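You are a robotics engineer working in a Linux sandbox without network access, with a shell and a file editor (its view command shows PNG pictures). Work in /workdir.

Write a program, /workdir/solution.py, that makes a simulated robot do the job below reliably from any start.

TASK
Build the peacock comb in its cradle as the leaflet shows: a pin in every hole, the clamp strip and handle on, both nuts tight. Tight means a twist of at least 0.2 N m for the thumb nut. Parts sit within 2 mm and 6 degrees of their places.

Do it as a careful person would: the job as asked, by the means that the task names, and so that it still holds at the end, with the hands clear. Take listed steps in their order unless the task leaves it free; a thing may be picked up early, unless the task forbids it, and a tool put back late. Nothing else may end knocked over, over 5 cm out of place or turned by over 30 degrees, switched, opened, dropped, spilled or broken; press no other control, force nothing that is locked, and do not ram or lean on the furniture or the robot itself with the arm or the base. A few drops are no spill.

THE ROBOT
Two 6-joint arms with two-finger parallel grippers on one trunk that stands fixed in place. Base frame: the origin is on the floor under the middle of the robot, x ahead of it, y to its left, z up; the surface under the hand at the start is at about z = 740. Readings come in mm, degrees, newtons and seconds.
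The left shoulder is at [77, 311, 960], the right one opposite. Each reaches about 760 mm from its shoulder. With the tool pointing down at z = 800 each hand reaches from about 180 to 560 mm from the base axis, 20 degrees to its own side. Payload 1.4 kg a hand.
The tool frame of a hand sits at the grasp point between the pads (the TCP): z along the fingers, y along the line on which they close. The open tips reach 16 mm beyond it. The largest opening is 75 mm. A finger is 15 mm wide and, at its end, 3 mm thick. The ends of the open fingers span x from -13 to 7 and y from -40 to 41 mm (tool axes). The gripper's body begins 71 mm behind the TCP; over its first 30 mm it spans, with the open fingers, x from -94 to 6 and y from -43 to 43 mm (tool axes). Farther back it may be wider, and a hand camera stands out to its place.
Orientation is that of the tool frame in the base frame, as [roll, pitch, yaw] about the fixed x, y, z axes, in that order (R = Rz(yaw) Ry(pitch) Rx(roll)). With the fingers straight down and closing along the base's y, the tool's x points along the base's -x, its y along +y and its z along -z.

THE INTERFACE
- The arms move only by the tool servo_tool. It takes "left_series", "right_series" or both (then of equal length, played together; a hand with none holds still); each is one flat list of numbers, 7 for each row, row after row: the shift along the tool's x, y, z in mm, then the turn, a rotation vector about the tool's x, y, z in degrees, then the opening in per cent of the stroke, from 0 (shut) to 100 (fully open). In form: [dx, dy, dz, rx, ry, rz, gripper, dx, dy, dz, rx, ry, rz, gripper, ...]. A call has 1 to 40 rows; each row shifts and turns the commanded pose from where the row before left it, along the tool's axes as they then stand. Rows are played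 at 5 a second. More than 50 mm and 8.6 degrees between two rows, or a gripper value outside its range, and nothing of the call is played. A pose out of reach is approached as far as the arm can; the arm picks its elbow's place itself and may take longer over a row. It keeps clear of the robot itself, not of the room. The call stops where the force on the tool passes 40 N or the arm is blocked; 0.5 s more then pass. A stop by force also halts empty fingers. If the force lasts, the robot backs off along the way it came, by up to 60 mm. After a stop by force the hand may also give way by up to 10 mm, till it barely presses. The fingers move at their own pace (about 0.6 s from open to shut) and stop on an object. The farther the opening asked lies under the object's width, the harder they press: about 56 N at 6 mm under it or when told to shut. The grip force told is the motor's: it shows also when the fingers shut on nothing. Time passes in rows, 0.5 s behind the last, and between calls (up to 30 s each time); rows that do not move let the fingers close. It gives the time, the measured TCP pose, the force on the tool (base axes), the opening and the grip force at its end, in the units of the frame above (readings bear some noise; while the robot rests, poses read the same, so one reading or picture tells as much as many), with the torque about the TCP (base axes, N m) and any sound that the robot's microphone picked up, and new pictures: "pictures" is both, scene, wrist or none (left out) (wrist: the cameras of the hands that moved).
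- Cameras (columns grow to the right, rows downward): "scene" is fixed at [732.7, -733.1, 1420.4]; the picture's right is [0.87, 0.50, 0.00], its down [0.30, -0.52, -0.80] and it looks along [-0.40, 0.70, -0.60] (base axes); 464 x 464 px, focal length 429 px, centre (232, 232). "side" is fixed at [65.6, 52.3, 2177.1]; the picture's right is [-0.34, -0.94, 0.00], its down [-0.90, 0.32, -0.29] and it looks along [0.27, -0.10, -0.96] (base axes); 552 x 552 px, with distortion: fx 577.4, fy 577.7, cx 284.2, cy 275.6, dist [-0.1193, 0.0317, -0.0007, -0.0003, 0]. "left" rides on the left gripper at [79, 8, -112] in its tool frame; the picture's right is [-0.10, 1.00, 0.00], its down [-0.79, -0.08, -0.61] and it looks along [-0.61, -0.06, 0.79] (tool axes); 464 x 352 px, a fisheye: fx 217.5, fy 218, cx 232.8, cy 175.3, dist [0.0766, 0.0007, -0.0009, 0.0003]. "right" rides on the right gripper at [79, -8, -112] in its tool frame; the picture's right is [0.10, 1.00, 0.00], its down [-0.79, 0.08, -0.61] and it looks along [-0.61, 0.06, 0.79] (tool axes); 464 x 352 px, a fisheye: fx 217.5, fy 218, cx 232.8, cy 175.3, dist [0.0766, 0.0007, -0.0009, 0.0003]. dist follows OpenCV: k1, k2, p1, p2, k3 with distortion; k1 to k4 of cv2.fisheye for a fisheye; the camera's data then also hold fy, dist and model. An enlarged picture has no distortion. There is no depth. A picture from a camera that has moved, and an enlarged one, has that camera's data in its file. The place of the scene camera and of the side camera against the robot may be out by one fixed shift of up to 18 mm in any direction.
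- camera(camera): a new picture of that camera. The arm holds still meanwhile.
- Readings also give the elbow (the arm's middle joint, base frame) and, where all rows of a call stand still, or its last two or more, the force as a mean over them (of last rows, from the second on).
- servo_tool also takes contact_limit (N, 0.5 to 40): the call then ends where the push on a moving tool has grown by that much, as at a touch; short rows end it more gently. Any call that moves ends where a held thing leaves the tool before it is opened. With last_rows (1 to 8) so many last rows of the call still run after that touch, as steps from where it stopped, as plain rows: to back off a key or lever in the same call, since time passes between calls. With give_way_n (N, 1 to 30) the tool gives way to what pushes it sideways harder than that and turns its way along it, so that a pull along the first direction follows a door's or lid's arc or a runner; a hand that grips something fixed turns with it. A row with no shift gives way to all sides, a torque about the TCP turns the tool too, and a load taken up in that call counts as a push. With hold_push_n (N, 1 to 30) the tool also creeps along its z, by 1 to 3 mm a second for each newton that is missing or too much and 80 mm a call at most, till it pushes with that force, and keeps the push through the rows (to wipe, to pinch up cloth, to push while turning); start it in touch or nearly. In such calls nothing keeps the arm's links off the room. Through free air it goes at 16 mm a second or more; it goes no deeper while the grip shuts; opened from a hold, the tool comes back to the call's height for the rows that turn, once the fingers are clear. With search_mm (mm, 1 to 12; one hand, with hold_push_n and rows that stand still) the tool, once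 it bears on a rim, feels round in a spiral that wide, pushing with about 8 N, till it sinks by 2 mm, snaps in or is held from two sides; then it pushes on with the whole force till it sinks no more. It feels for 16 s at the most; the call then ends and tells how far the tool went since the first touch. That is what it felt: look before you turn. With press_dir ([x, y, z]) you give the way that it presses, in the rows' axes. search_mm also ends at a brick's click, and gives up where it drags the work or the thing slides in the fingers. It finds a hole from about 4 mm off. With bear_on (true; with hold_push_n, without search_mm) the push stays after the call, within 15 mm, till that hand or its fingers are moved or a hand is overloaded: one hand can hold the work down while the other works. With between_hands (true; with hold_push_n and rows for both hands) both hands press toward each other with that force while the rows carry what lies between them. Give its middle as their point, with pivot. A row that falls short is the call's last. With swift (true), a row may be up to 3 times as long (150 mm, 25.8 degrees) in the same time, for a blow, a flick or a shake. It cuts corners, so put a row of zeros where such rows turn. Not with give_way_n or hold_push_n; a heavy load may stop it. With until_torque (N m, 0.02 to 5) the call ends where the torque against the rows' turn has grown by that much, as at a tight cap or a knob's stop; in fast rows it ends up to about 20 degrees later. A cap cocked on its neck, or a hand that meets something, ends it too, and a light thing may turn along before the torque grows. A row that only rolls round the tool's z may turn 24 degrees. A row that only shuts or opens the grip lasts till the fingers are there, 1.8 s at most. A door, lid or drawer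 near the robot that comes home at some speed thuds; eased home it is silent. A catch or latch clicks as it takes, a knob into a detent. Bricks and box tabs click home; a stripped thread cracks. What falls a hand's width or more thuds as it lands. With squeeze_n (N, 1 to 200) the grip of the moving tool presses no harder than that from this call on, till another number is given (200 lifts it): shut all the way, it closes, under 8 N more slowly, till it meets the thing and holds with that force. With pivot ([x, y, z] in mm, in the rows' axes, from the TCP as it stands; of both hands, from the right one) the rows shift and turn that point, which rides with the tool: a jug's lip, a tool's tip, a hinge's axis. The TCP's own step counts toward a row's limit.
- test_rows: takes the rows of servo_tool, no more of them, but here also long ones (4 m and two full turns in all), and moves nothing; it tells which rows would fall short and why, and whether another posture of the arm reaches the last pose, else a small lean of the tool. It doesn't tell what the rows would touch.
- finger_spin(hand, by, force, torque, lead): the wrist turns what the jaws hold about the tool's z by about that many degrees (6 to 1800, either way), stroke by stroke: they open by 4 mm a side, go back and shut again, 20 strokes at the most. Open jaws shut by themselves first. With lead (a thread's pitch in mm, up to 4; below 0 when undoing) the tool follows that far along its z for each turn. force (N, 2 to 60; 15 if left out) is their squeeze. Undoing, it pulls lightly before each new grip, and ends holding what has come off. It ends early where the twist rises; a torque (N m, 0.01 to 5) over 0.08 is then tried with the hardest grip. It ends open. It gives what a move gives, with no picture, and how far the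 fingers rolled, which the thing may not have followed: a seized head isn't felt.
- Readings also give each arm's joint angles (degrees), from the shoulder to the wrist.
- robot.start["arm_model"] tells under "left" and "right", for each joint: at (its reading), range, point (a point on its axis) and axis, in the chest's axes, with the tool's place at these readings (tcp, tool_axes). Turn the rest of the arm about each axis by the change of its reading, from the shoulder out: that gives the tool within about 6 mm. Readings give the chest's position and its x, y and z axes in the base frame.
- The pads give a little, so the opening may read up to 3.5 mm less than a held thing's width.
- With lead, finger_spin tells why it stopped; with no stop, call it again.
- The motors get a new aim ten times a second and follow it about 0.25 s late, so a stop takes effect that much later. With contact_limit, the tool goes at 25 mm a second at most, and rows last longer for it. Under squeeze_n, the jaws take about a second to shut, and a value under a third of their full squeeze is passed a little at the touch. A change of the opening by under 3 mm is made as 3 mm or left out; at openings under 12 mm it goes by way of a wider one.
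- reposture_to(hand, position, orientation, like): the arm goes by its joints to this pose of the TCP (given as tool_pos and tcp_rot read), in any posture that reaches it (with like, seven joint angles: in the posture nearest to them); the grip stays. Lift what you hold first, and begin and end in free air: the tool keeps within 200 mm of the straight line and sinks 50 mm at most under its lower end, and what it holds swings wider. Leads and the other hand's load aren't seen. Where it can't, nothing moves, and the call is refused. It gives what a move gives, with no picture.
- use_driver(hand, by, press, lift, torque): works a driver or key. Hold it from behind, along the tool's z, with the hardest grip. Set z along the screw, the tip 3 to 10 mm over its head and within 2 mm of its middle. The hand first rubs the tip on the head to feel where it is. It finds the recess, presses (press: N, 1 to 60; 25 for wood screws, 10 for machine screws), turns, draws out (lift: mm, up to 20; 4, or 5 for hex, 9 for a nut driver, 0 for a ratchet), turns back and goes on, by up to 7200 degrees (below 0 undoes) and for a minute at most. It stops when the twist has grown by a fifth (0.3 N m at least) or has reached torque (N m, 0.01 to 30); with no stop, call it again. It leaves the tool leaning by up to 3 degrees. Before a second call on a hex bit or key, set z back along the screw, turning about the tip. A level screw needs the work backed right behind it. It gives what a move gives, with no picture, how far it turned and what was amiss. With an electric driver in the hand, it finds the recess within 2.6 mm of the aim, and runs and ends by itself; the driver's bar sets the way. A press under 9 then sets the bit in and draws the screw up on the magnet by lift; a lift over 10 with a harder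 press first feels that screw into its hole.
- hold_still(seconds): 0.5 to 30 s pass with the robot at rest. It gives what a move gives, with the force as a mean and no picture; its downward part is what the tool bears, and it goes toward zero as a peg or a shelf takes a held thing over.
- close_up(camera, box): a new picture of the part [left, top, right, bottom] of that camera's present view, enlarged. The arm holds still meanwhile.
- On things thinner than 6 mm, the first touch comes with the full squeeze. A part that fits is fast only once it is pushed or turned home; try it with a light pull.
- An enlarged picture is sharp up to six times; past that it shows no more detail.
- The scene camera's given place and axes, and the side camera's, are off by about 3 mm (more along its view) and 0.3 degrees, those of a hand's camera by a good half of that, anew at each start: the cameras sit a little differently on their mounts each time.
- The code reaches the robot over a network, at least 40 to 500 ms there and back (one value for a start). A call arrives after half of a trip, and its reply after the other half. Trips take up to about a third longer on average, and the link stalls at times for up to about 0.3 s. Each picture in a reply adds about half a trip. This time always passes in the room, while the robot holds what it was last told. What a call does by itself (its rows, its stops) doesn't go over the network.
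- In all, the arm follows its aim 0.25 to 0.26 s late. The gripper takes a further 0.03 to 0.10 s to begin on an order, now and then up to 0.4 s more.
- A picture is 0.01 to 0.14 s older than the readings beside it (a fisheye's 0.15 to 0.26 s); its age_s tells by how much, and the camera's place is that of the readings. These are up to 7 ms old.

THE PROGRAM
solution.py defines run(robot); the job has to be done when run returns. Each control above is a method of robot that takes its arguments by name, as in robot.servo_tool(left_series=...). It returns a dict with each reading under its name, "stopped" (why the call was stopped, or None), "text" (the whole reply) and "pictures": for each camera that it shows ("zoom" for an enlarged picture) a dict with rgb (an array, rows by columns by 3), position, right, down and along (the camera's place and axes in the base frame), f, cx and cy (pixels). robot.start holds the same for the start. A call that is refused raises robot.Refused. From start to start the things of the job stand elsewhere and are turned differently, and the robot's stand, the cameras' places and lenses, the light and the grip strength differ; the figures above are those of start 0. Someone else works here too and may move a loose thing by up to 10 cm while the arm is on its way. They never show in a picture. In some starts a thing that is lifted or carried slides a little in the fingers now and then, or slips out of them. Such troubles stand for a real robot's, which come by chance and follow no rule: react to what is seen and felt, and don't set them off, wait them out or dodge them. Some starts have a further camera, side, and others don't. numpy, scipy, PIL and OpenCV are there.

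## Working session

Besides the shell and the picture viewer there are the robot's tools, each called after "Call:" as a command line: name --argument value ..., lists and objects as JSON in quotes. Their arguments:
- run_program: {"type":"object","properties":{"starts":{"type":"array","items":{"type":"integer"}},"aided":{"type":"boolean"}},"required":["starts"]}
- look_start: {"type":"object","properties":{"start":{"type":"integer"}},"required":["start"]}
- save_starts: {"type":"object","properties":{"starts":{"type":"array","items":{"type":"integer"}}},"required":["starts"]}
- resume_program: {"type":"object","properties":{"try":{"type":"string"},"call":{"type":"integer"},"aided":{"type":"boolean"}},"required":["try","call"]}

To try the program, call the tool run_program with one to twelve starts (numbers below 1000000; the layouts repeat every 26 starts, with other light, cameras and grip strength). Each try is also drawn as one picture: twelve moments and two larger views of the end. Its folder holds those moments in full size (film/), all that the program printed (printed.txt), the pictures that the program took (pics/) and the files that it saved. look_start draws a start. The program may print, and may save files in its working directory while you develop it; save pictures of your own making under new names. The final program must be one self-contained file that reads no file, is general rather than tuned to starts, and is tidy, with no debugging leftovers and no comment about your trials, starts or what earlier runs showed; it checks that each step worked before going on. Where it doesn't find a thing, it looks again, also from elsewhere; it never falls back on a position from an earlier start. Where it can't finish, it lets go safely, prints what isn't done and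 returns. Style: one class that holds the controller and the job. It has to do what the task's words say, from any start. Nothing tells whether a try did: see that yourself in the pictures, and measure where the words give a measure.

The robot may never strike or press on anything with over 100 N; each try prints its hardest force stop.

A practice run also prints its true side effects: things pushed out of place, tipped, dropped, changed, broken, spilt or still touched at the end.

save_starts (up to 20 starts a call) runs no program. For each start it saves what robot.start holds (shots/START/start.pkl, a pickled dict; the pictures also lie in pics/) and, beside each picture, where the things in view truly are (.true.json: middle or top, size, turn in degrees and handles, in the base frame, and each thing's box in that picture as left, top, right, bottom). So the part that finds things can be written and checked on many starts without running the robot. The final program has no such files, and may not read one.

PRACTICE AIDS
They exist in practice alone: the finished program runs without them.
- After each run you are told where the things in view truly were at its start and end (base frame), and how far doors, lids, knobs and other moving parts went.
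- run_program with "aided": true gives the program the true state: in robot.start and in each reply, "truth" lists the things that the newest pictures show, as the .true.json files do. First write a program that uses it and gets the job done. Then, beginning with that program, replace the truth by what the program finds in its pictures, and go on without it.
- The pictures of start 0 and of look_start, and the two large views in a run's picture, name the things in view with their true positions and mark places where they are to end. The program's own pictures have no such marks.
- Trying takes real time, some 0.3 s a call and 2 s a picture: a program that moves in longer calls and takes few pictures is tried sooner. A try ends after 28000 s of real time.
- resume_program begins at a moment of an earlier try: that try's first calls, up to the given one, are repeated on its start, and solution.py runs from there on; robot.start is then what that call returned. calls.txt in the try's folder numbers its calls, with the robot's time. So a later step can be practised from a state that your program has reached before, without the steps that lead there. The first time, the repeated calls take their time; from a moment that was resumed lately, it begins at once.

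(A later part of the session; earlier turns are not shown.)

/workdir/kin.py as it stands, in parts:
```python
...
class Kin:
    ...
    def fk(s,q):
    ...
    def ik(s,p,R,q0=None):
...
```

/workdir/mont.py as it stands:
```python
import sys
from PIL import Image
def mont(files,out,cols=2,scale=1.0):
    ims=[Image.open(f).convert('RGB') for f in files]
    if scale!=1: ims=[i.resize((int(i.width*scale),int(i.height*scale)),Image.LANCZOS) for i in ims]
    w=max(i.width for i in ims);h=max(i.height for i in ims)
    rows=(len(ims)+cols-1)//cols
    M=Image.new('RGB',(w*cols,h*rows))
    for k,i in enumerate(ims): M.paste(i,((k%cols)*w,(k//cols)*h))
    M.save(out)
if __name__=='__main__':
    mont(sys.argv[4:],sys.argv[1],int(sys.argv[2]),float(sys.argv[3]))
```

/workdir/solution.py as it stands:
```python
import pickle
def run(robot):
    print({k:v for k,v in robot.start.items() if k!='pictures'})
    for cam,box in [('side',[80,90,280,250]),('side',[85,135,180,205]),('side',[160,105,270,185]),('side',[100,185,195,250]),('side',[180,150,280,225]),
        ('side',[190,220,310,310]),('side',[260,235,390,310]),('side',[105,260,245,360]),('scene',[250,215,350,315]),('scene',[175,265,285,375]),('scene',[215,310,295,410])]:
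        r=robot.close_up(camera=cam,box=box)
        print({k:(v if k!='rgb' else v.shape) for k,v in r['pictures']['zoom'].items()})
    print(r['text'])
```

```bash
cd /workdir; cat > base.py <<'EOF'
import numpy as np,pickle,time
from scipy.spatial.transform import Rotation as Rot
np.set_printoptions(precision=2,suppress=True,linewidth=200)
def tool(head,pitch,roll=0):
    return (Rot.from_euler('z',head,degrees=True)*Rot.from_euler('y',-pitch,degrees=True)*Rot.from_euler('x',roll,degrees=True)).as_matrix()@np.diag([-1.,1,-1])
def rv(R): return np.degrees(Rot.from_matrix(R).as_rotvec())
class B:
    def __init__(s,robot):
        s.robot=robot;s.r=robot.start;s.log=[]
        s.cmd={h:s.pose(h) for h in ('left','right')};s.g={'left':100,'right':100}
    def pose(s,h):
        return np.array(s.r[h+'_tool_pos']),Rot.from_euler('xyz',s.r[h+'_tcp_rot'],degrees=True).as_matrix()
    def go(s,h,p,R,g=None,step=30,turn=7,still=1,tag='',**kw):
        p0,R0=s.cmd[h];p=np.array(p,float)
        if g is not None:s.g[h]=g
        w=Rot.from_matrix(R0.T@R).as_rotvec()
        n=int(max(1,np.ceil(np.linalg.norm(p-p0)/step),np.ceil(np.degrees(np.linalg.norm(w))/turn)))
        rows=[]
        for i in range(n):
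            Ri=R0@Rot.from_rotvec(w*i/n).as_matrix()
            rows+=[*(Ri.T@(p-p0)/n),*np.degrees(w/n),s.g[h]]
        rows+=[0,0,0,0,0,0,s.g[h]]*still
        s.r=s.robot.servo_tool(**{h+'_series':[float(x) for x in rows]},**kw)
        s.cmd[h]=(p,R)
        pm,Rm=s.pose(h)
        print(tag,h,'t',s.r['time_s'],'cmd',p,'err',pm-p,rv(Rm@R.T),'F',s.r[h+'_ft_force'],s.r[h+'_moment'],'gap',s.r[h+'_finger_gap'],s.r['stopped'] or '')
        s.log.append(dict(h=h,cmd=(p,R),r={k:v for k,v in s.r.items() if k!='pictures'},pic={k:{a:b for a,b in v.items() if a!='rgb'} for k,v in s.r.get('pictures',{}).items()}))
        return s.r
    def save(s): pickle.dump(s.log,open('log.pkl','wb'))
EOF
cat base.py > solution.py; cat >> solution.py <<'EOF'
def run(robot):
    b=B(robot);h='right'
    b.go(h,[450,-250,950],tool(10,30),pictures='wrist')
    print(b.r['text'])
    for i in range(2): b.go(h,*b.cmd[h],tag='still')
    b.go(h,[505,-80,890],tool(25,30),pictures='wrist')
    r=robot.close_up(camera=h,box=[150,90,320,220]);print({k:v for k,v in r['pictures']['zoom'].items() if k!='rgb'},r['pictures']['zoom']['rgb'].shape,r.keys())
    r=robot.close_up(camera=h,box=[20,90,190,220]);print({k:v for k,v in r['pictures']['zoom'].items() if k!='rgb'},r['pictures']['zoom']['rgb'].shape)
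    R=tool(25,30);p=np.array([505,-80,890.])
    for ax in range(3):
        for d in [1]*6+[-1]*10+[1]*4:
            p=p.copy();p[ax]+=d;b.go(h,p,R,tag='ax%d'%ax)
    for d in [1]*5+[-1]*8:
        R=Rot.from_euler('z',d*.5,degrees=True).as_matrix()@R;b.go(h,p,R,tag='yaw')
    b.go(h,[505,-80,890],tool(25,30),g=0,still=3,pictures='wrist')
    b.go(h,[505,-220,890],tool(10,30),g=35,pictures='wrist')
    b.go(h,[531,-262,850],tool(5,30),g=35,pictures='wrist')
    r=robot.close_up(camera=h,box=[150,90,320,220])
    b.go(h,[531,-262,900],tool(5,30),g=35)
    b.go(h,[440,-120,860],tool(20,10),g=100,pictures='wrist')
    b.go(h,[420,-150,920],tool(90,20),g=100,pictures='wrist')
    b.go(h,[500,-80,900],tool(90,30),g=100,pictures='both')
    b.save()
EOF
```

```text
(no output)
```

Call:
run_program --starts '[0]'

```text
start 0: the program ran to its end; ended at 114 s after 87 calls; force stops 0; side effects: none; picture: runs/004_start0/film.png
truly, at the start (base frame, mm): comb pin middle [531.0, 180.0, 788.0], turned -90.0 degrees; comb pin middle [531.0, 222.0, 788.0], turned -90.0 degrees; comb pin middle [531.0, 264.0, 788.0], turned -90.0 degrees; comb pin middle [531.0, 306.0, 788.0], turned -90.0 degrees; comb pin middle [531.0, -220.0, 788.0], turned -90.0 degrees; comb pin middle [531.0, -262.0, 788.0], turned -90.0 degrees; comb pin middle [531.0, -304.0, 788.0], turned -90.0 degrees; comb pin middle [531.0, -346.0, 788.0], turned -90.0 degrees; clamp strip middle [406.0, 180.0, 765.0], turned -90.0 degrees; comb handle middle [406.0, -220.0, 775.0], turned -90.0 degrees; thumb nut middle [428.0, -66.0, 760.0], turned 125.0 degrees; thumb nut middle [456.0, -192.0, 760.0], turned -65.0 degrees
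truly, at the end (base frame, mm): comb pin middle [531.0, 180.0, 788.0], turned -90.0 degrees; comb pin middle [531.0, 222.0, 788.0], turned -90.0 degrees; comb pin middle [531.0, 264.0, 788.0], turned -90.0 degrees; comb pin middle [531.0, 306.0, 788.0], turned -90.0 degrees; comb pin middle [531.0, -220.0, 788.0], turned -90.0 degrees; comb pin middle [531.0, -262.0, 788.0], turned -90.0 degrees; comb pin middle [531.0, -304.0, 788.0], turned -90.0 degrees; comb pin middle [531.0, -346.0, 788.0], turned -90.0 degrees; clamp strip middle [406.0, 180.0, 765.0], turned -90.0 degrees; comb handle middle [406.0, -220.0, 775.0], turned -90.0 degrees; thumb nut middle [428.0, -66.0, 760.0], turned 125.0 degrees; thumb nut middle [456.0, -192.0, 760.0], turned -65.0 degrees; comb bar middle [511.0, -20.0, 821.0], turned -90.0 degrees; kit board middle [481.0, -20.0, 773.0], turned -90.0 degrees; leaflet middle [774.0, 61.0, 873.0], turned -90.0 degrees
.3] [-0.04  0.09 -0.3 ] F [-1.1, -0.5, 0.3] [0.0, -0.05, 0.0] gap 75.1 
yaw right t 85.2 cmd [505. -80. 890.] err [ 0.9  0.  -1.2] [-0.04  0.09 -0.6 ] F [0.8, 0.6, -0.7] [-0.01, 0.02, -0.02] gap 75.1 
yaw right t 86.4 cmd [505. -80. 890.] err [ 1.   0.  -1.3] [-0.12  0.05 -0.55] F [0.4, -0.1, -1.0] [0.02, -0.04, -0.06] gap 75.1 
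yaw right t 87.6 cmd [505. -80. 890.] err [ 1.1 -0.2 -1.2] [-0.28 -0.03 -0.55] F [0.5, 0.4, -0.4] [0.03, -0.02, -0.03] gap 75.1 
yaw right t 88.8 cmd [505. -80. 890.] err [ 0.7  0.5 -1.3] [ 0.11  0.17 -0.4 ] F [-1.4, -0.8, 0.2] [0.02, -0.04, -0.07] gap 75.1 
yaw right t 90.0 cmd [505. -80. 890.] err [ 0.7  0.6 -1.2] [0.03 0.13 0.05] F [-0.1, 0.5, 0.3] [0.0, 0.0, -0.03] gap 75.1 
yaw right t 91.2 cmd [505. -80. 890.] err [ 0.7  0.7 -1.2] [0.03 0.13 0.45] F [0.2, 0.0, -0.7] [0.01, 0.0, 0.05] gap 75.1 
yaw right t 92.4 cmd [505. -80. 890.] err [ 0.4  0.8 -1. ] [0.11 0.17 0.5 ] F [-0.2, -0.3, 0.0] [0.04, 0.05, 0.03] gap 75.1 
yaw right t 93.7 cmd [505. -80. 890.] err [ 0.4  0.9 -1. ] [0.19 0.2  0.55] F [-0.6, 1.4, 0.0] [0.0, -0.02, 0.06] gap 75.1 
yaw right t 94.9 cmd [505. -80. 890.] err [ 0.4  0.9 -0.9] [0.27 0.24 0.6 ] F [-0.2, 0.5, 0.0] [0.02, -0.04, 0.03] gap 75.1 
yaw right t 96.1 cmd [505. -80. 890.] err [ 0.7  0.3 -0.9] [-0.12  0.05  0.55] F [-0.4, -0.7, -0.6] [0.01, -0.02, 0.04] gap 75.1 
yaw right t 97.3 cmd [505. -80. 890.] err [ 0.7  0.4 -0.9] [0.04 0.13 0.55] F [0.4, 0.4, -0.7] [0.05, -0.02, 0.05] gap 75.1 
yaw right t 98.6 cmd [505. -80. 890.] err [ 0.7  0.4 -0.8] [0.12 0.16 0.4 ] F [-0.6, -1.2, 0.3] [0.0, -0.01, 0.04] gap 75.1 
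 right t 100.2 cmd [505. -80. 890.] err [ 1.1  0.  -0.8] [ 0.12  0.16 -0.5 ] F [0.2, -0.4, -0.5] [0.02, -0.04, -0.05] gap 0.0 
 right t 102.3 cmd [ 505. -220.  890.] err [ 0.   0.6 -4.8] [-0.17  0.99 -0.3 ] F [3.7, 0.7, -0.3] [-0.01, 0.02, -0.01] gap 25.9 
 right t 104.1 cmd [ 531. -262.  850.] err [-5.5  1.3  0.7] [-0.14  0.59 -0.25] F [-4.0, -0.7, 0.3] [0.01, 0.05, -0.02] gap 25.9 
 right t 106.1 cmd [ 531. -262.  900.] err [ -2.7   1.2 -10.6] [-0.17  0.99 -0.25] F [0.4, 0.0, -2.1] [0.01, -0.04, 0.01] gap 25.9 
 right t 108.3 cmd [ 440. -120.  860.] err [ 0.7 -0.6  4.1] [ 0.21 -0.56  0.3 ] F [-3.6, -1.9, -0.1] [-0.03, -0.08, 0.04] gap 74.9 
 right t 111.7 cmd [ 420. -150.  920.] err [-0.1  0.4 -6.2] [-0.5   0.57 -0.4 ] F [5.3, 1.4, 0.0] [-0.03, -0.02, -0.02] gap 74.9 
 right t 113.6 cmd [500. -80. 900.] err [ 1.7 -3.   4.1] [-0.29 -0.96  0.05] F [-5.9, -1.8, -1.5] [-0.02, -0.06, 0.02] gap 74.9
```

```bash
cd /workdir; cut -c1-330 runs/004_start0/printed.txt | sed 's/ F .*gap/ gap/' | head -90; ls runs/004_start0/pics | grep png; P=runs/004_start0/pics; python3 mont.py tmp/a.png 4 1 $(ls $P/*.png | grep -v 000_)
```

```text
 right t 2.9 cmd [ 450. -250.  950.] err [-1.7 -0.8  2.8] [0.09 0.02 0.35] gap 75.1 
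time_s: 2.9
left_tool_pos: [265.3, 457.3, 1010.4]
left_tcp_rot: [179.0, -0.2, -179.7]
left_ft_force: [-0.6, -1.0, -0.4]
left_moment: [0.0, 0.03, -0.01]
left_finger_gap: 75.1
left_grasp_force: 0.0
left_joint angles: [-31.8, 5.0, 0.0, 92.5, 82.2, 90.9, -31.5]
left_elbow: [96.0, 323.0, 1222.9]
right_tool_pos: [448.3, -250.8, 952.8]
right_tcp_rot: [179.9, 30.0, -169.7]
right_ft_force: [1.3, -0.2, 0.9]
right_moment: [0.0, 0.05, 0.06]
right_finger_gap: 75.1
right_grasp_force: 0.1
right_joint angles: [6.8, 8.7, 0.0, 103.7, 37.6, 88.2, -3.0]
right_elbow: [120.0, -293.0, 1221.0]
right joints allow a turn about the tool's z of: [120.0, -120.0]
chest position: [-0.1, -0.0, 960.0]
chest axes: [[1.0, 0.0, 0.0], [0.0, 1.0, 0.0], [0.0, 0.0, 1.0]]
still right t 4.3 cmd [ 450. -250.  950.] err [-1.7 -0.7  2.7] [0.17 0.03 0.2 ] gap 75.1 
still right t 5.5 cmd [ 450. -250.  950.] err [-1.7 -0.6  2.7] [0.17 0.03 0.2 ] gap 75.1 
 right t 7.9 cmd [505. -80. 890.] err [-0.1 -1.3  4.1] [ 0.25 -0.33  0.05] gap 75.1 
{'position': array([ 394.6, -140.7,  951.8]), 'right': array([-0.5 ,  0.87, -0.05]), 'down': array([0.3 , 0.23, 0.93]), 'along': array([ 0.81,  0.45, -0.37]), 'f': 546.2, 'cx': 225.2, 'cy': 289.0, 'age_s': 0.249} (464, 464, 3) dict_keys(['stopped', 'text', '2.51 times; it has an f, cx and cy of its own', 'pictures'])
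{'position': array([ 394.6, -140.7,  951.8]), 'right': array([-0.5 ,  0.87, -0.05]), 'down': array([0.3 , 0.23, 0.93]), 'along': array([ 0.81,  0.45, -0.37]), 'f': 390.2, 'cx': 541.6, 'cy': 285.8, 'age_s': 0.247} (464, 464, 3)
ax0 right t 10.1 cmd [506. -80. 890.] err [ 0.4 -0.6  4.1] [ 0.25 -0.33  0.05] gap 75.1 
ax0 right t 11.3 cmd [507. -80. 890.] err [ 0.4 -0.5  3.9] [ 0.25 -0.33  0.05] gap 75.1 
ax0 right t 12.6 cmd [508. -80. 890.] err [ 0.1 -0.2  4. ] [ 0.29 -0.42  0.05] gap 75.1 
ax0 right t 13.8 cmd [509. -80. 890.] err [-0.3  0.2  3.5] [ 0.29 -0.42  0.05] gap 75.1 
ax0 right t 15.0 cmd [510. -80. 890.] err [0.3 0.3 4.3] [ 0.33 -0.51  0.05] gap 75.1 
ax0 right t 16.2 cmd [511. -80. 890.] err [0.4 0.3 4. ] [ 0.33 -0.51 -0.05] gap 75.1 
ax0 right t 17.5 cmd [510. -80. 890.] err [1.2 0.8 4. ] [ 0.33 -0.51  0.05] gap 75.1 
ax0 right t 18.7 cmd [509. -80. 890.] err [2.1 0.8 4. ] [ 0.33 -0.51  0.05] gap 75.1 
ax0 right t 20.0 cmd [508. -80. 890.] err [2.7 1.4 3.9] [ 0.33 -0.51  0.05] gap 75.1 
ax0 right t 21.2 cmd [507. -80. 890.] err [2.2 0.  1.6] [ 0.16 -0.14  0.05] gap 75.1 
ax0 right t 22.4 cmd [506. -80. 890.] err [2.9 0.7 1.9] [ 0.16 -0.14  0.15] gap 75.1 
ax0 right t 23.6 cmd [505. -80. 890.] err [ 2.2  0.1 -0.1] [0.04 0.13 0.15] gap 75.1 
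ax0 right t 24.8 cmd [504. -80. 890.] err [ 1.  -0.9 -2.5] [-0.18  0.58  0.15] gap 75.1 
ax0 right t 26.1 cmd [503. -80. 890.] err [ 0.9 -1.3 -4.7] [-0.3   0.85  0.15] gap 75.1 
ax0 right t 27.3 cmd [502. -80. 890.] err [ 0.5 -1.2 -5.3] [-0.39  1.03  0.25] gap 75.1 
ax0 right t 28.5 cmd [501. -80. 890.] err [ 0.4 -1.7 -6. ] [-0.51  1.09  0.2 ] gap 75.1 
ax0 right t 29.8 cmd [502. -80. 890.] err [-0.6 -1.6 -6. ] [-0.51  1.09  0.2 ] gap 75.1 
ax0 right t 31.0 cmd [503. -80. 890.] err [-1.5 -1.8 -6. ] [-0.43  1.12  0.25] gap 75.1 
ax0 right t 32.2 cmd [504. -80. 890.] err [-2.4 -1.8 -5.9] [-0.43  1.12  0.25] gap 75.1 
ax0 right t 33.5 cmd [505. -80. 890.] err [-3.3 -1.7 -5.8] [-0.39  1.03  0.25] gap 75.1 
ax1 right t 34.8 cmd [505. -79. 890.] err [-2.2 -2.1 -4.5] [-0.3   0.85  0.25] gap 75.1 
ax1 right t 36.0 cmd [505. -78. 890.] err [-1.9 -2.8 -4. ] [-0.26  0.76  0.25] gap 75.1 
ax1 right t 37.2 cmd [505. -77. 890.] err [-1.4 -2.3 -2.6] [-0.18  0.58  0.35] gap 75.1 
ax1 right t 38.5 cmd [505. -76. 890.] err [-1.6 -2.3 -2.7] [-0.18  0.58  0.35] gap 75.1 
ax1 right t 39.7 cmd [505. -75. 890.] err [-0.6 -1.8 -0.2] [-0.01  0.22  0.35] gap 75.1 
ax1 right t 41.0 cmd [505. -74. 890.] err [-0.4 -1.7  0. ] [0.04 0.13 0.35] gap 75.1 
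ax1 right t 42.2 cmd [505. -75. 890.] err [-0.3 -0.9  0.1] [0.04 0.13 0.35] gap 75.1 
ax1 right t 43.5 cmd [505. -76. 890.] err [-0.1 -0.2  0.3] [0.04 0.13 0.25] gap 75.1 
ax1 right t 44.6 cmd [505. -77. 890.] err [0.4 0.5 0.4] [0.04 0.13 0.25] gap 75.1 
ax1 right t 45.9 cmd [505. -78. 890.] err [0.5 0.7 0.2] [0.08 0.04 0.15] gap 75.1 
ax1 right t 47.1 cmd [505. -79. 890.] err [0.7 1.2 0.2] [0.04 0.13 0.15] gap 75.1 
ax1 right t 48.4 cmd [505. -80. 890.] err [1.  2.2 0.3] [0.04 0.13 0.05] gap 75.1 
ax1 right t 49.5 cmd [505. -81. 890.] err [1.1 2.  0. ] [0.04 0.13 0.05] gap 75.1 
ax1 right t 50.8 cmd [505. -82. 890.] err [1.1 2.9 0. ] [ 0.04  0.13 -0.05] gap 75.1 
ax1 right t 52.0 cmd [505. -83. 890.] err [-0.1  2.3 -1.9] [-0.13  0.49 -0.05] gap 75.1 
ax1 right t 53.2 cmd [505. -84. 890.] err [-0.3  2.3 -2.5] [-0.17  0.58 -0.05] gap 75.1 
ax1 right t 54.4 cmd [505. -83. 890.] err [-0.4  1.5 -2.5] [-0.17  0.58 -0.05] gap 75.1 
ax1 right t 55.6 cmd [505. -82. 890.] err [-0.4  0.4 -2.5] [-0.17  0.58 -0.05] gap 75.1 
ax1 right t 56.8 cmd [505. -81. 890.] err [-0.7 -0.1 -2.6] [-0.17  0.58 -0.05] gap 75.1 
ax1 right t 58.1 cmd [505. -80. 890.] err [-0.8 -0.7 -2.5] [-0.17  0.58  0.05] gap 75.1 
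ax2 right t 59.3 cmd [505. -80. 891.] err [-0.9 -0.7 -3.5] [-0.17  0.58  0.05] gap 75.1 
ax2 right t 60.5 cmd [505. -80. 892.] err [-1.  -0.6 -4.4] [-0.17  0.58  0.05] gap 75.1 
ax2 right t 61.8 cmd [505. -80. 893.] err [-0.8 -1.1 -5.3] [-0.17  0.58  0.05] gap 75.1 
ax2 right t 63.0 cmd [505. -80. 894.] err [-1.3 -1.  -6.3] [-0.22  0.67  0.05] gap 75.1 
ax2 right t 64.2 cmd [505. -80. 895.] err [-0.9 -1.2 -6.3] [-0.22  0.67  0.05] gap 75.1 
ax2 right t 65.5 cmd [505. -80. 896.] err [-0.9 -0.7 -6.3] [-0.3   0.63  0.  ] gap 75.1 
ax2 right t 66.7 cmd [505. -80. 895.] err [-0.8 -0.7 -5.3] [-0.3   0.63  0.  ] gap 75.1 
ax2 right t 67.9 cmd [505. -80. 894.] err [-0.8 -0.6 -4.1] [-0.3   0.63  0.  ] gap 75.1 
ax2 right t 69.2 cmd [505. -80. 893.] err [-0.9 -0.5 -3.1] [-0.3   0.63  0.  ] gap 75.1 
ax2 right t 70.4 cmd [505. -80. 892.] err [-0.7 -0.8 -2.2] [-0.22  0.67  0.05] gap 75.1 
ax2 right t 71.6 cmd [505. -80. 891.] err [-0.8 -0.6 -1.2] [-0.3   0.63  0.  ] gap 75.1 
ax2 right t 72.9 cmd [505. -80. 890.] err [-0.8 -0.4 -0.3] [-0.3   0.63  0.  ] gap 75.1 
ax2 right t 74.1 cmd [505. -80. 889.] err [-0.2  0.   1.1] [-0.13  0.49  0.05] gap 75.1 
ax2 right t 75.3 cmd [505. -80. 888.] err [0.2 0.4 2.2] [-0.09  0.4   0.05] gap 75.1 
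ax2 right t 76.6 cmd [505. -80. 887.] err [0.6 0.1 2.1] [-0.01  0.22  0.05] gap 75.1 
ax2 right t 77.8 cmd [505. -80. 886.] err [0.6 0.3 2.7] [-0.01  0.22  0.05] gap 75.1 
ax2 right t 79.0 cmd [505. -80. 887.] err [0.5 0.4 1.7] [-0.01  0.22  0.05] gap 75.1 
ax2 right t 80.2 cmd [505. -80. 888.] err [0.5 0.5 0.8] [-0.01  0.22  0.05] gap 75.1 
ax2 right t 81.4 cmd [505. -80. 889.] err [ 0.2  0.9 -0.2] [0.04 0.13 0.15] gap 75.1 
ax2 right t 82.6 cmd [505. -80. 890.] err [ 0.5  0.4 -1.2] [-0.01  0.22  0.05] gap 75.1 
yaw right t 83.8 cmd [505. -80. 890.] err [ 0.8  0.3 -1.3] [-0.04  0.09 -0.3 ] gap 75.1 
yaw right t 85.2 cmd [505. -80. 890.] err [ 0.9  0.  -1.2] [-0.04  0.09 -0.6 ] gap 75.1 
yaw right t 86.4 cmd [505. -80. 890.] err [ 1.   0.  -1.3] [-0.12  0.05 -0.55] gap 75.1 
yaw right t 87.6 cmd [505. -80. 890.] err [ 1.1 -0.2 -1.2] [-0.28 -0.03 -0.55] gap 75.1 
000_left.png
000_right.png
000_scene.png
000_side.png
001_right.png
005_right.png
006_zoom.png
007_zoom.png
096_right.png
097_right.png
098_right.png
100_zoom.png
102_right.png
103_right.png
105_right.png
105_scene.png
```

View /workdir/tmp/a.png

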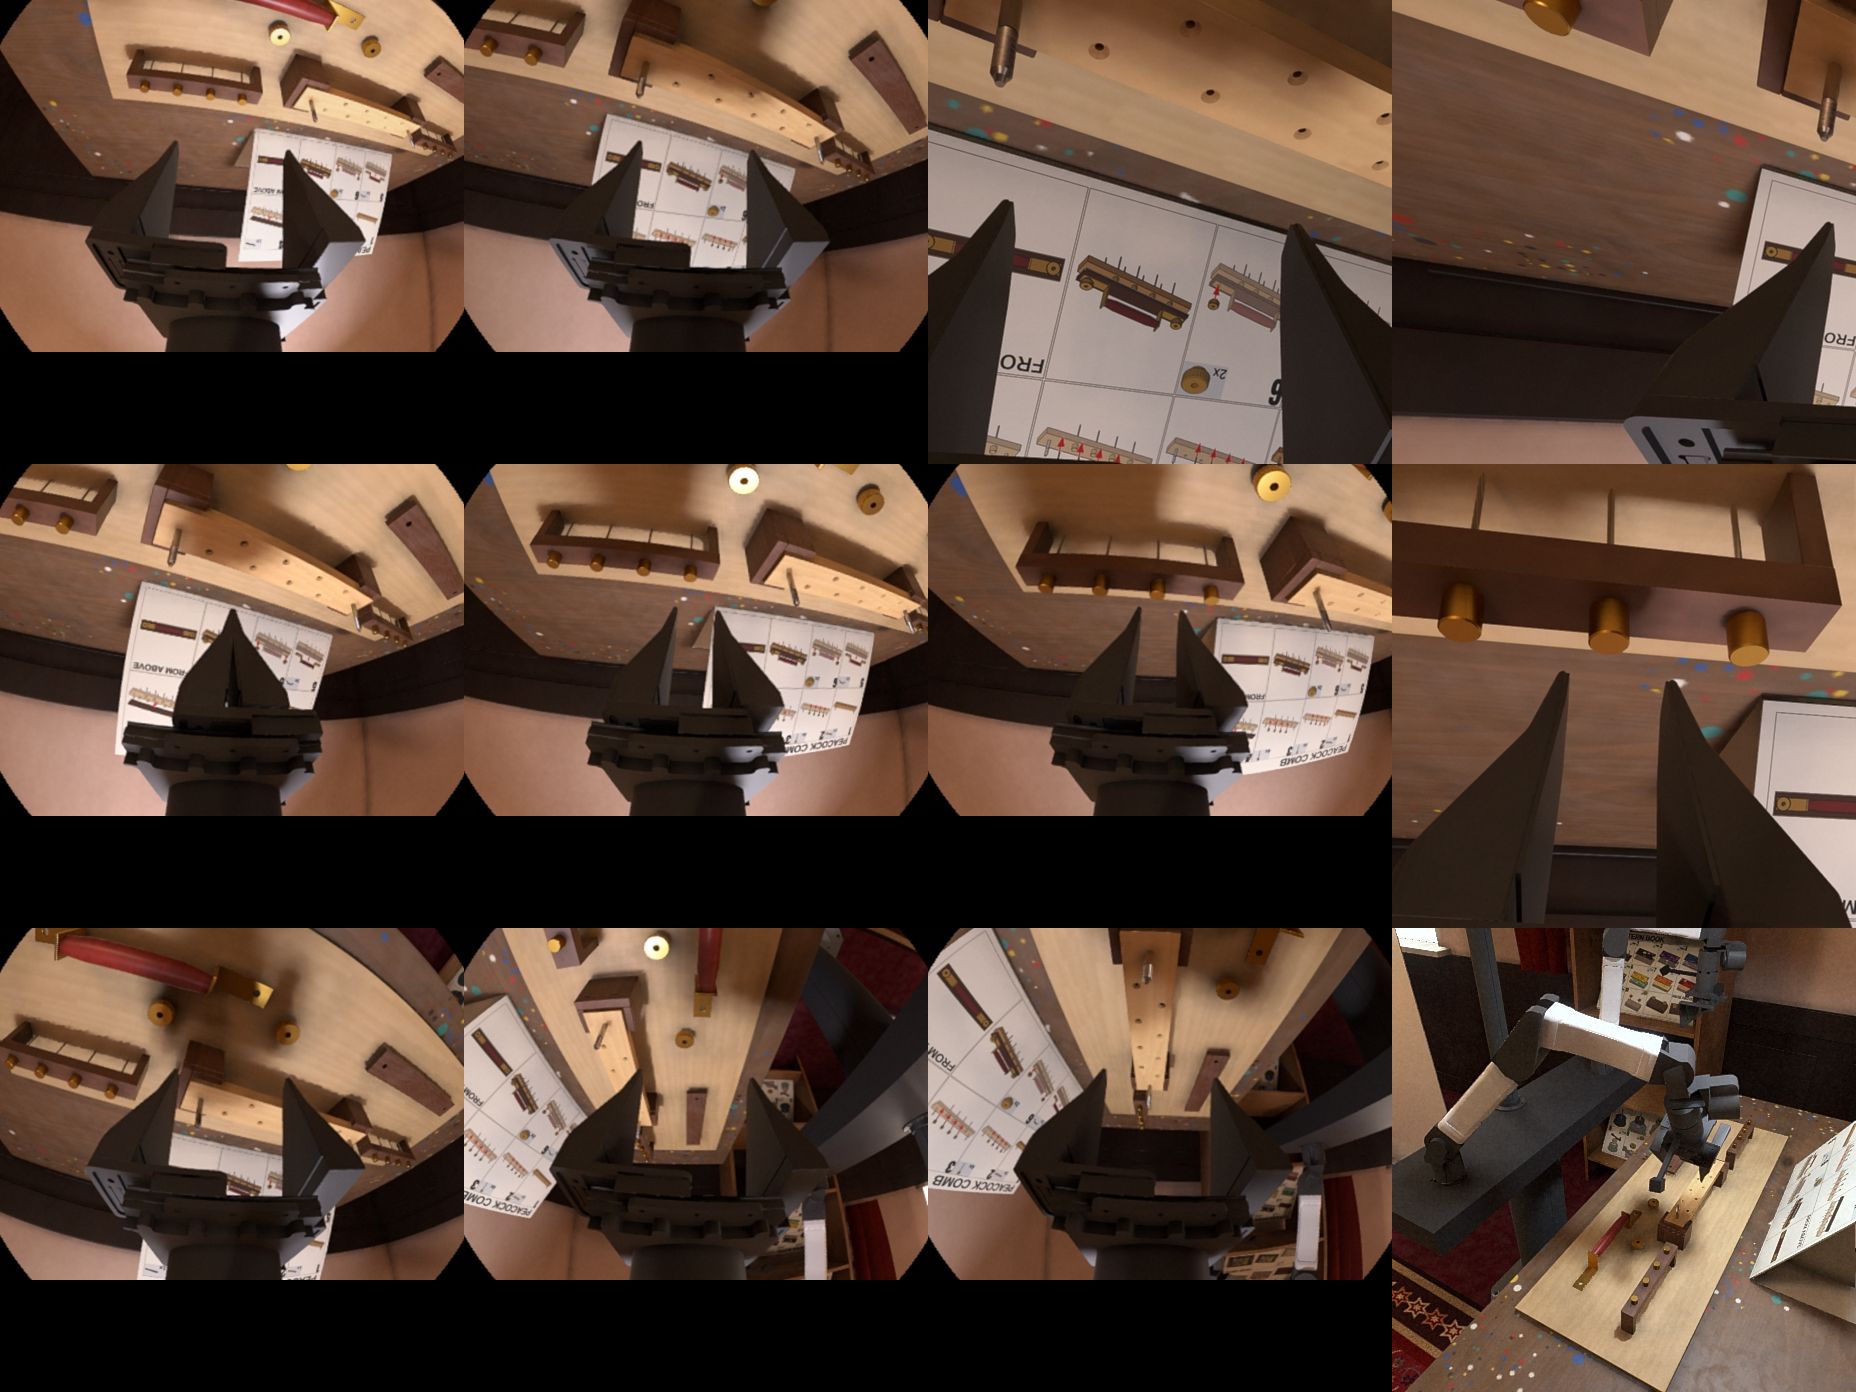

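```bash
cd /workdir; cat > tmp/an.py <<'EOF'
import sys;sys.path.insert(0,'.')
from kin import *
np.set_printoptions(precision=2,suppress=True,linewidth=200,sign=' ',floatmode='fixed')
s=pickle.load(open('shots/0/start.pkl','rb'))
k=Kin(s['arm_model']['right'],np.array(s['chest position']))
L=pickle.load(open('runs/004_start0/log.pkl','rb'))
q0=None;pc=None
for e in L:
    r=e['r'];qm=np.array(r['right_joint angles'])[[0,1,3,4,5,6]]
    qc,_=k.ik(*e['cmd'],qm)
    p,R,_,_=k.fk(qm)
    Rm=Rot.from_euler('xyz',r['right_tcp_rot'],degrees=True).as_matrix()
    qi,_=k.ik(np.array(r['right_tool_pos']),Rm,qm)
    print('dcmd',qc-pc if pc is not None else '','err',qi-qc,'fk',p-r['right_tool_pos'])
    pc=qc
EOF
python3 tmp/an.py; ls runs/004_start0
```

```text
dcmd  err [-0.18 -0.46 -0.11  0.59 -0.34 -0.42] fk [-0.05  0.08  0.27]
dcmd [-0.00  0.00 -0.00  0.00 -0.00  0.00] err [-0.19 -0.46 -0.09  0.56 -0.34 -0.25] fk [-0.07  0.06 -0.28]
dcmd [ 0.00  0.00  0.00  0.00  0.00  0.00] err [-0.17 -0.45 -0.09  0.56 -0.33 -0.24] fk [-0.07 -0.04 -0.28]
dcmd [ 19.48  25.11 -21.07  -4.08   2.24   3.88] err [-0.18 -0.69  0.29  0.01 -0.18 -0.16] fk [-0.40  0.31 -0.52]
dcmd [-0.06  0.20 -0.33  0.13 -0.03 -0.05] err [-0.12 -0.52  0.02  0.10 -0.15 -0.11] fk [-0.33  0.39 -0.29]
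dcmd [-0.06  0.20 -0.33  0.12 -0.03 -0.05] err [-0.11 -0.50  0.03  0.07 -0.15 -0.10] fk [-0.18 -0.11 -0.17]
dcmd [-0.06  0.20 -0.33  0.12 -0.03 -0.05] err [-0.06 -0.62  0.23 -0.11 -0.12 -0.06] fk [-0.09 -0.03  0.04]
dcmd [-0.06  0.20 -0.33  0.12 -0.03 -0.05] err [ 0.01 -0.63  0.38 -0.24 -0.09  0.00] fk [ 0.43  0.13  0.60]
dcmd [-0.06  0.21 -0.33  0.13 -0.03 -0.05] err [-0.01 -0.63  0.21 -0.19 -0.10 -0.02] fk [-0.32  0.45  0.14]
dcmd [-0.06  0.21 -0.34  0.13 -0.03 -0.05] err [-0.01 -0.59  0.23 -0.23 -0.04  0.07] fk [-0.29  0.02 -0.07]
dcmd [ 0.06 -0.20  0.33 -0.12  0.03  0.05] err [-0.01 -0.38 -0.11 -0.11 -0.09 -0.01] fk [-0.47  0.31 -0.07]
dcmd [ 0.06 -0.20  0.33 -0.12  0.03  0.05] err [-0.06 -0.20 -0.41 -0.00 -0.12 -0.06] fk [-0.37  0.31 -0.07]
dcmd [ 0.06 -0.20  0.33 -0.12  0.03  0.05] err [-0.02 -0.01 -0.69  0.09 -0.10 -0.03] fk [ 0.03 -0.29  0.03]
dcmd [ 0.06 -0.20  0.32 -0.12  0.03  0.05] err [-0.16  0.19 -0.62  0.22 -0.17 -0.14] fk [-0.25  0.24  0.03]
dcmd [ 0.06 -0.20  0.33 -0.12  0.03  0.05] err [-0.13  0.39 -1.00  0.40 -0.21 -0.20] fk [-0.34  0.32 -0.27]
dcmd [ 0.06 -0.20  0.32 -0.12  0.03  0.05] err [-0.16  0.54 -0.88  0.43 -0.23 -0.22] fk [-0.31  0.09  0.27]
dcmd [ 0.06 -0.20  0.33 -0.12  0.03  0.05] err [-0.21  0.74 -0.80  0.65 -0.26 -0.26] fk [-0.00  0.16 -0.03]
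dcmd [ 0.06 -0.20  0.33 -0.12  0.03  0.05] err [-0.25  1.05 -0.88  0.72 -0.29 -0.30] fk [-0.26 -0.12  0.47]
dcmd [ 0.06 -0.20  0.32 -0.12  0.03  0.05] err [-0.23  1.18 -1.01  0.91 -0.33 -0.36] fk [-0.19  0.18 -0.06]
dcmd [ 0.06 -0.20  0.32 -0.12  0.03  0.05] err [-0.24  1.23 -0.96  0.91 -0.24 -0.38] fk [ 0.14  0.29  0.74]
dcmd [-0.06  0.20 -0.32  0.12 -0.03 -0.05] err [-0.18  1.04 -0.66  0.80 -0.21 -0.32] fk [ 0.14  0.19  0.74]
dcmd [-0.05  0.20 -0.31  0.11 -0.02 -0.05] err [-0.19  0.84 -0.34  0.69 -0.31 -0.32] fk [-0.08  0.33 -0.09]
dcmd [-0.06  0.20 -0.32  0.12 -0.03 -0.05] err [-0.14  0.65 -0.06  0.60 -0.29 -0.28] fk [-0.18  0.33 -0.19]
dcmd [-0.06  0.20 -0.32  0.12 -0.03 -0.05] err [-0.07  0.39  0.36  0.34 -0.26 -0.22] fk [-0.28  0.23 -0.29]
dcmd [ 0.11  0.09 -0.16  0.07  0.05  0.10] err [-0.18  0.34  0.21  0.34 -0.30 -0.32] fk [-0.47  0.09 -0.46]
dcmd [ 0.11  0.10 -0.16  0.06  0.06  0.10] err [-0.27  0.22  0.32  0.25 -0.34 -0.40] fk [-0.31  0.01 -0.40]
dcmd [ 0.11  0.11 -0.17  0.06  0.06  0.10] err [-0.25  0.12  0.22  0.25 -0.38 -0.47] fk [ 0.30 -0.29 -0.10]
dcmd [ 0.11  0.10 -0.16  0.06  0.06  0.10] err [-0.24  0.09  0.30  0.21 -0.38 -0.46] fk [-0.31  0.32  0.00]
dcmd [ 0.11  0.11 -0.17  0.07  0.06  0.10] err [-0.24 -0.13  0.19  0.13 -0.37 -0.46] fk [ 0.07  0.57 -0.22]
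dcmd [ 0.11  0.10 -0.17  0.06  0.06  0.10] err [-0.24 -0.18  0.25  0.02 -0.37 -0.46] fk [ 0.02  0.29  0.15]
dcmd [-0.11 -0.10  0.16 -0.06 -0.06 -0.10] err [-0.15 -0.08  0.07  0.10 -0.33 -0.39] fk [-0.08  0.49  0.05]
dcmd [-0.11 -0.10  0.16 -0.06 -0.06 -0.10] err [-0.07  0.02 -0.14  0.21 -0.24 -0.24] fk [ 0.11  0.01 -0.15]
dcmd [-0.11 -0.10  0.16 -0.06 -0.06 -0.10] err [-0.02  0.19 -0.43  0.33 -0.21 -0.19] fk [ 0.00 -0.47 -0.25]
dcmd [-0.11 -0.10  0.16 -0.06 -0.06 -0.10] err [ 0.00  0.16 -0.30  0.14 -0.15 -0.08] fk [-0.20  0.52 -0.05]
dcmd [-0.11 -0.10  0.16 -0.06 -0.06 -0.10] err [ 0.05  0.33 -0.61  0.37 -0.13 -0.04] fk [-0.01  0.24 -0.05]
dcmd [-0.11 -0.10  0.16 -0.06 -0.06 -0.10] err [ 0.15  0.49 -0.88  0.49 -0.03  0.13] fk [-0.31  0.24 -0.15]
dcmd [-0.11 -0.10  0.16 -0.06 -0.06 -0.10] err [ 0.13  0.50 -0.84  0.43 -0.04  0.11] fk [-0.47  0.44 -0.42]
dcmd [-0.11 -0.10  0.16 -0.06 -0.06 -0.10] err [ 0.24  0.59 -0.98  0.48  0.07  0.29] fk [ 0.03 -0.18  0.41]
dcmd [-0.11 -0.10  0.16 -0.06 -0.05 -0.10] err [ 0.23  0.72 -0.88  0.65  0.05  0.30] fk [-0.19 -0.25  0.03]
dcmd [-0.11 -0.10  0.16 -0.06 -0.06 -0.10] err [ 0.25  0.80 -0.89  0.69  0.06  0.31] fk [-0.03 -0.32  0.07]
dcmd [ 0.11  0.10 -0.16  0.06  0.06  0.10] err [ 0.16  0.70 -0.73  0.63  0.02  0.23] fk [-0.31  0.26  0.07]
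dcmd [ 0.11  0.10 -0.16  0.06  0.05  0.10] err [ 0.04  0.59 -0.56  0.56 -0.05  0.12] fk [ 0.07 -0.42  0.07]
dcmd [ 0.11  0.10 -0.16  0.06  0.06  0.10] err [-0.00  0.48 -0.37  0.48 -0.07  0.09] fk [-0.01 -0.14  0.17]
dcmd [ 0.11  0.10 -0.16  0.06  0.06  0.10] err [-0.08  0.40 -0.25  0.45 -0.15 -0.06] fk [-0.29  0.23  0.07]
dcmd [-0.00 -0.06 -0.14  0.20 -0.00 -0.00] err [-0.07  0.43 -0.08  0.24 -0.15 -0.05] fk [-0.19  0.23  0.07]
dcmd [-0.00 -0.05 -0.15  0.20  0.00 -0.00] err [-0.05  0.47  0.07  0.05 -0.14 -0.04] fk [ 0.36  0.36  0.53]
dcmd [-0.00 -0.06 -0.14  0.20 -0.00  0.00] err [-0.12  0.51  0.22 -0.13 -0.17 -0.10] fk [-0.20  0.68  0.29]
dcmd [-0.00 -0.06 -0.14  0.20 -0.00  0.00] err [-0.08  0.56  0.34 -0.20 -0.15 -0.06] fk [-0.06  0.40  0.16]
dcmd [ 0.00 -0.05 -0.15  0.20 -0.00  0.00] err [-0.13  0.62  0.25 -0.17 -0.18 -0.10] fk [-0.26 -0.27 -0.13]
dcmd [-0.00 -0.05 -0.16  0.20  0.00 -0.00] err [-0.03  0.66  0.17 -0.14 -0.03 -0.02] fk [-0.02  0.32  0.30]
dcmd [ 0.00  0.05  0.15 -0.20  0.00  0.00] err [-0.04  0.63 -0.01  0.07 -0.03 -0.03] fk [-0.12  0.32  0.30]
dcmd [ 0.00  0.05  0.15 -0.20  0.00  0.00] err [-0.03  0.58 -0.20  0.32 -0.03 -0.02] fk [-0.12  0.22  0.10]
dcmd [ 0.00  0.05  0.15 -0.20  0.00  0.00] err [-0.01  0.51 -0.33  0.51 -0.02 -0.00] fk [-0.02  0.12  0.10]
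dcmd [ 0.00  0.05  0.15 -0.20  0.00  0.00] err [-0.09  0.47 -0.47  0.69 -0.16 -0.07] fk [-0.22  0.42  0.20]
dcmd [ 0.00  0.05  0.15 -0.20  0.00  0.00] err [-0.03  0.42 -0.62  0.89 -0.03 -0.02] fk [-0.12  0.22  0.20]
dcmd [ 0.00  0.05  0.15 -0.20  0.00  0.00] err [-0.01  0.39 -0.79  1.08 -0.02  0.00] fk [-0.12  0.02  0.30]
dcmd [ 0.00  0.05  0.15 -0.20  0.00 -0.00] err [-0.03  0.31 -0.91  1.09 -0.12 -0.02] fk [-0.44 -0.25 -0.39]
dcmd [ 0.00  0.05  0.15 -0.20  0.00 -0.00] err [-0.01  0.29 -1.10  1.20 -0.11 -0.00] fk [-0.12 -0.29 -0.21]
dcmd [ 0.00  0.05  0.15 -0.20  0.00 -0.00] err [-0.06  0.18 -0.84  0.85 -0.13 -0.05] fk [-0.07  0.24 -0.11]
dcmd [ 0.00  0.06  0.14 -0.20  0.00  0.00] err [-0.04  0.16 -0.95  0.98 -0.12 -0.03] fk [-0.16 -0.01 -0.14]
dcmd [-0.00 -0.06 -0.14  0.20 -0.00 -0.00] err [-0.02  0.21 -0.79  0.78 -0.11 -0.02] fk [-0.06 -0.11 -0.14]
dcmd [-0.00 -0.06 -0.14  0.20 -0.00 -0.00] err [-0.01  0.27 -0.68  0.60 -0.11 -0.01] fk [-0.06 -0.21 -0.24]
dcmd [ 0.00 -0.06 -0.14  0.20  0.00  0.00] err [ 0.04  0.22 -0.34  0.21 -0.13 -0.05] fk [-0.01 -0.09 -0.24]
dcmd [-0.00 -0.06 -0.14  0.20 -0.00 -0.00] err [-0.02  0.37 -0.38  0.20 -0.11 -0.02] fk [-0.06 -0.11 -0.24]
dcmd [-0.05 -0.00  0.01 -0.01 -0.27 -0.48] err [ 0.02  0.34 -0.28  0.04  0.16  0.28] fk [-0.42  0.11 -0.14]
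dcmd [-0.05 -0.00  0.00 -0.01 -0.27 -0.48] err [ 0.01  0.33 -0.29  0.06  0.30  0.53] fk [-0.49  0.34 -0.24]
dcmd [-0.05 -0.00  0.00 -0.00 -0.28 -0.48] err [ 0.03  0.36 -0.30  0.05  0.36  0.46] fk [-0.26 -0.33 -0.15]
dcmd [-0.05  0.00 -0.00  0.00 -0.28 -0.48] err [ 0.06  0.35 -0.31  0.06  0.53  0.40] fk [-0.34  0.10  0.59]
dcmd [-0.05  0.00 -0.01  0.01 -0.28 -0.48] err [-0.01  0.34 -0.28  0.03  0.05  0.43] fk [-0.39  0.05 -0.14]
dcmd [ 0.05 -0.00  0.00 -0.01  0.27  0.47] err [-0.01  0.35 -0.31  0.06 -0.10 -0.01] fk [-0.26 -0.31 -0.24]
dcmd [ 0.05 -0.00  0.00 -0.01  0.27  0.48] err [-0.03  0.36 -0.33  0.07 -0.31 -0.38] fk [-0.30 -0.34 -0.24]
dcmd [ 0.05 -0.00  0.00  0.00  0.27  0.48] err [-0.04  0.30 -0.28  0.08 -0.42 -0.38] fk [-0.30  0.16 -0.45]
dcmd [ 0.05  0.00 -0.00  0.00  0.27  0.48] err [-0.07  0.31 -0.29  0.08 -0.53 -0.41] fk [-0.21 -0.12 -0.45]
dcmd [ 0.05  0.00 -0.01  0.01  0.27  0.48] err [-0.11  0.30 -0.30  0.09 -0.65 -0.44] fk [ 0.36 -0.14  0.02]
dcmd [ 0.05  0.01 -0.01  0.01  0.28  0.48] err [-0.03  0.30 -0.30  0.10 -0.21 -0.54] fk [ 0.32 -0.04  0.03]
dcmd [ 0.05  0.01 -0.01  0.01  0.27  0.48] err [-0.08  0.30 -0.31  0.09 -0.39 -0.50] fk [ 0.03  0.46  0.03]
dcmd [ 0.05  0.01 -0.01  0.02  0.27  0.48] err [-0.10  0.29 -0.32  0.10 -0.40 -0.34] fk [ 0.10  0.36 -0.06]
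dcmd [-0.15 -0.01  0.03 -0.04 -0.82 -1.43] err [-0.08  0.34 -0.40  0.15  0.06  0.45] fk [ 0.14 -0.17 -0.07]
dcmd [-16.22  -9.54  14.65  -5.12  -0.60  -1.06] err [ 0.11  1.09 -0.79  0.69  0.19  0.36] fk [ 0.09 -0.08  0.24]
dcmd [-5.64  7.33 -1.50 -5.85 -0.32 -0.56] err [ 0.30 -0.72  0.77  0.55  0.34  0.43] fk [ 0.04 -0.46  0.21]
dcmd [ 0.00 -3.63 -6.38 10.01 -0.00  0.00] err [ 0.25  0.84  0.88 -0.72  0.32  0.39] fk [ 0.19 -0.11 -0.09]
dcmd [20.59  8.47 -7.36 18.93  1.11  5.46] err [-0.08 -0.73  0.23 -0.11 -0.02 -0.38] fk [ 0.36  0.28  0.26]
dcmd [ -4.69 -13.42   6.60   9.52 -19.59 -73.41] err [ 0.18  0.82  0.21 -0.51  0.34  0.57] fk [-0.14  0.11  0.14]
dcmd [  1.20  21.25 -27.71   1.68  -9.00   2.98] err [-0.20 -0.77  0.40 -0.21  0.56 -0.42] fk [-0.32  0.00 -0.23]
calls.txt
film
film.png
log.pkl
pics
printed.txt
solution.py
```

```bash
cd /workdir; cat > geo.py <<'EOF'
import numpy as np,json,cv2
from scipy.spatial.transform import Rotation as Rot
from scipy.optimize import least_squares
np.set_printoptions(precision=2,suppress=True,linewidth=200)
def load(path):
    c=json.load(open(path[:-4]+'.json'));c['rgb']=cv2.imread(path)[:,:,::-1].copy()
    c['R']=Rot.from_matrix(np.array([c['right'],c['down'],c['along']]).T).as_matrix();c['p']=np.array(c['position'],float);return c
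def proj(c,P,R=None,p=None):
    R=c['R'] if R is None else R;p=c['p'] if p is None else p
    X=(np.asarray(P,float)-p)@R
    m=c.get('model')
    if m=='fisheye':
        r=np.hypot(X[...,0],X[...,1])+1e-9;t=np.arctan2(r,X[...,2]);k=c['dist'];t2=t*t
        d=t*(1+t2*(k[0]+t2*(k[1]+t2*(k[2]+t2*k[3]))))/r
        x,y=X[...,0]*d,X[...,1]*d
    else:
        x,y=X[...,0]/X[...,2],X[...,1]/X[...,2]
        if m=='radial':
            k1,k2,p1,p2,k3=c['dist'];r2=x*x+y*y;d=1+r2*(k1+r2*(k2+r2*k3))
            x,y=x*d+2*p1*x*y+p2*(r2+2*x*x),y*d+p1*(r2+2*y*y)+2*p2*x*y
    return np.stack([c['f']*x+c['cx'],c.get('fy',c['f'])*y+c['cy']],-1)
def ray(c,u):
    u=np.asarray(u,float);return np.r_[(u[0]-c['cx'])/c['f'],(u[1]-c['cy'])/c['f'],1]@c['R'].T
def onz(c,u,z):
    d=ray(c,u);return c['p']+d*(z-c['p'][2])/d[2]
def tri(obs):
    A=np.zeros((3,3));b=np.zeros(3)
    for c,u in obs:
        d=ray(c,u);d/=np.linalg.norm(d);M=np.eye(3)-np.outer(d,d);A+=M;b+=M@c['p']
    return np.linalg.solve(A,b)
def calib(obs):
    def f(x): return np.concatenate([proj(c,P,Rot.from_rotvec(x[3:]).as_matrix()@c['R'],c['p']+x[:3])-u for c,u,P in obs]+[x[:3]/20,x[3:]/0.01])
    r=least_squares(f,np.zeros(6));print('calib',r.x[:3],np.degrees(r.x[3:]),r.fun[:-6].std())
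    return r.x
def fix(c,x): c['R']=Rot.from_rotvec(x[3:]).as_matrix()@c['R'];c['p']=c['p']+x[:3]
EOF
cat > tmp/m.py <<'EOF'
import sys;sys.path.insert(0,'.')
from geo import *
C={i:load(f'runs/002_start0/pics/{i:03d}_zoom.png') for i in range(6,12)}
o={6:(0,0),7:(552,0),8:(1104,0),9:(0,552),10:(552,552),11:(1104,552)}
def U(i,x,y): return (C[i],np.array([x-o[i][0],y-o[i][1]],float))
side=[(*U(6,48,290),(532,105,807)),(*U(6,478,150),(532,-145,807)),(*U(6,507,221),(490,-145,807)),(*U(6,71,365),(490,105,807)),
 (*U(7,816.5,85),(531,-220,819)),(*U(7,881.5,63),(531,-262,819)),(*U(7,946.5,41),(531,-304,819)),(*U(7,1011,19),(531,-346,819)),
 (*U(8,1176,214),(531,306,819)),(*U(8,1240.5,193),(531,264,819)),(*U(8,1304.5,171.5),(531,222,819)),(*U(8,1368,150.5),(531,180,819)),
 (*U(8,1243,385),(425,305,769)),(*U(8,1613,258),(425,55,769)),(*U(8,1632,315),(387,55,769))]
x=calib(side)
for i in (6,7,8): fix(C[i],x)
sc=[(*U(11,1277.5,832),(531,-346,819)),(*U(11,1331.5,749),(531,-304,819)),(*U(11,1382,672),(531,-262,819)),(*U(11,1428,601),(531,-220,819)),
(*U(9,104,907),(490,-145,807)),(*U(9,190,936),(532,-145,807)),(*U(9,384,641),(532,105,807)),(*U(9,314,619),(490,105,807)),(*U(9,88,672),(387,55,769)),(*U(9,149,693),(425,55,769)),(*U(10,852,759),(456,-192,768))]
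x=calib(sc)
for i in (9,10,11): fix(C[i],x)
O=np.array([511,-20,0])
for u in [(150.5,320),(227.5,294),(304,268),(380,242),(176.5,270.5),(253,244.5),(329,219),(404.5,193.5),(88,318),(464,194)]: print(onz(*U(6,*u),807)-O)
print('strip holes',onz(*U(8,1275.5,403),769),onz(*U(8,1597,292.5),769))
print('handle holes',onz(*U(7,715.5,359),756),onz(*U(7,1046,246),756))
print('rack',[onz(*U(11,*u),807) for u in [(1214,889),(1273,918),(1479,591),(1429,569)]])
import pickle;pickle.dump(C,open('tmp/C.pkl','wb'))
from PIL import Image
Image.fromarray(np.hstack([cv2.resize(C[9]['rgb'],None,fx=2,fy=2,interpolation=cv2.INTER_CUBIC),cv2.resize(C[10]['rgb'],None,fx=2,fy=2,interpolation=cv2.INTER_CUBIC)])).save('tmp/a.png')
EOF
python3 tmp/m.py
```

```text
calib [-2.01  0.15  8.97] [-0.08  0.15  0.03] 1.5247434391065684
calib [ 7.81  3.57 -8.27] [ 0.37  1.07 -0.18] 2.58741443700971
[-10.61  76.92 807.  ]
[-10.58  32.85 807.  ]
[-10.45 -11.22 807.  ]
[-10.24 -55.3  807.  ]
[ 11.51  54.88 807.  ]
[ 11.69  10.75 807.  ]
[ 11.7  -33.28 807.  ]
[ 11.8  -77.31 807.  ]
[  1.84 108.57 807.  ]
[   0.55 -108.12  807.  ]
strip holes [406.15 287.78 769.  ] [406.    72.08 769.  ]
handle holes [ 406.56 -112.31  756.  ] [ 406.02 -328.22  756.  ]
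rack [array([ 519.06, -369.67,  807.  ]), array([ 542.62, -369.66,  807.  ]), array([ 542.97, -196.64,  807.  ]), array([ 520.11, -195.52,  807.  ])]
```

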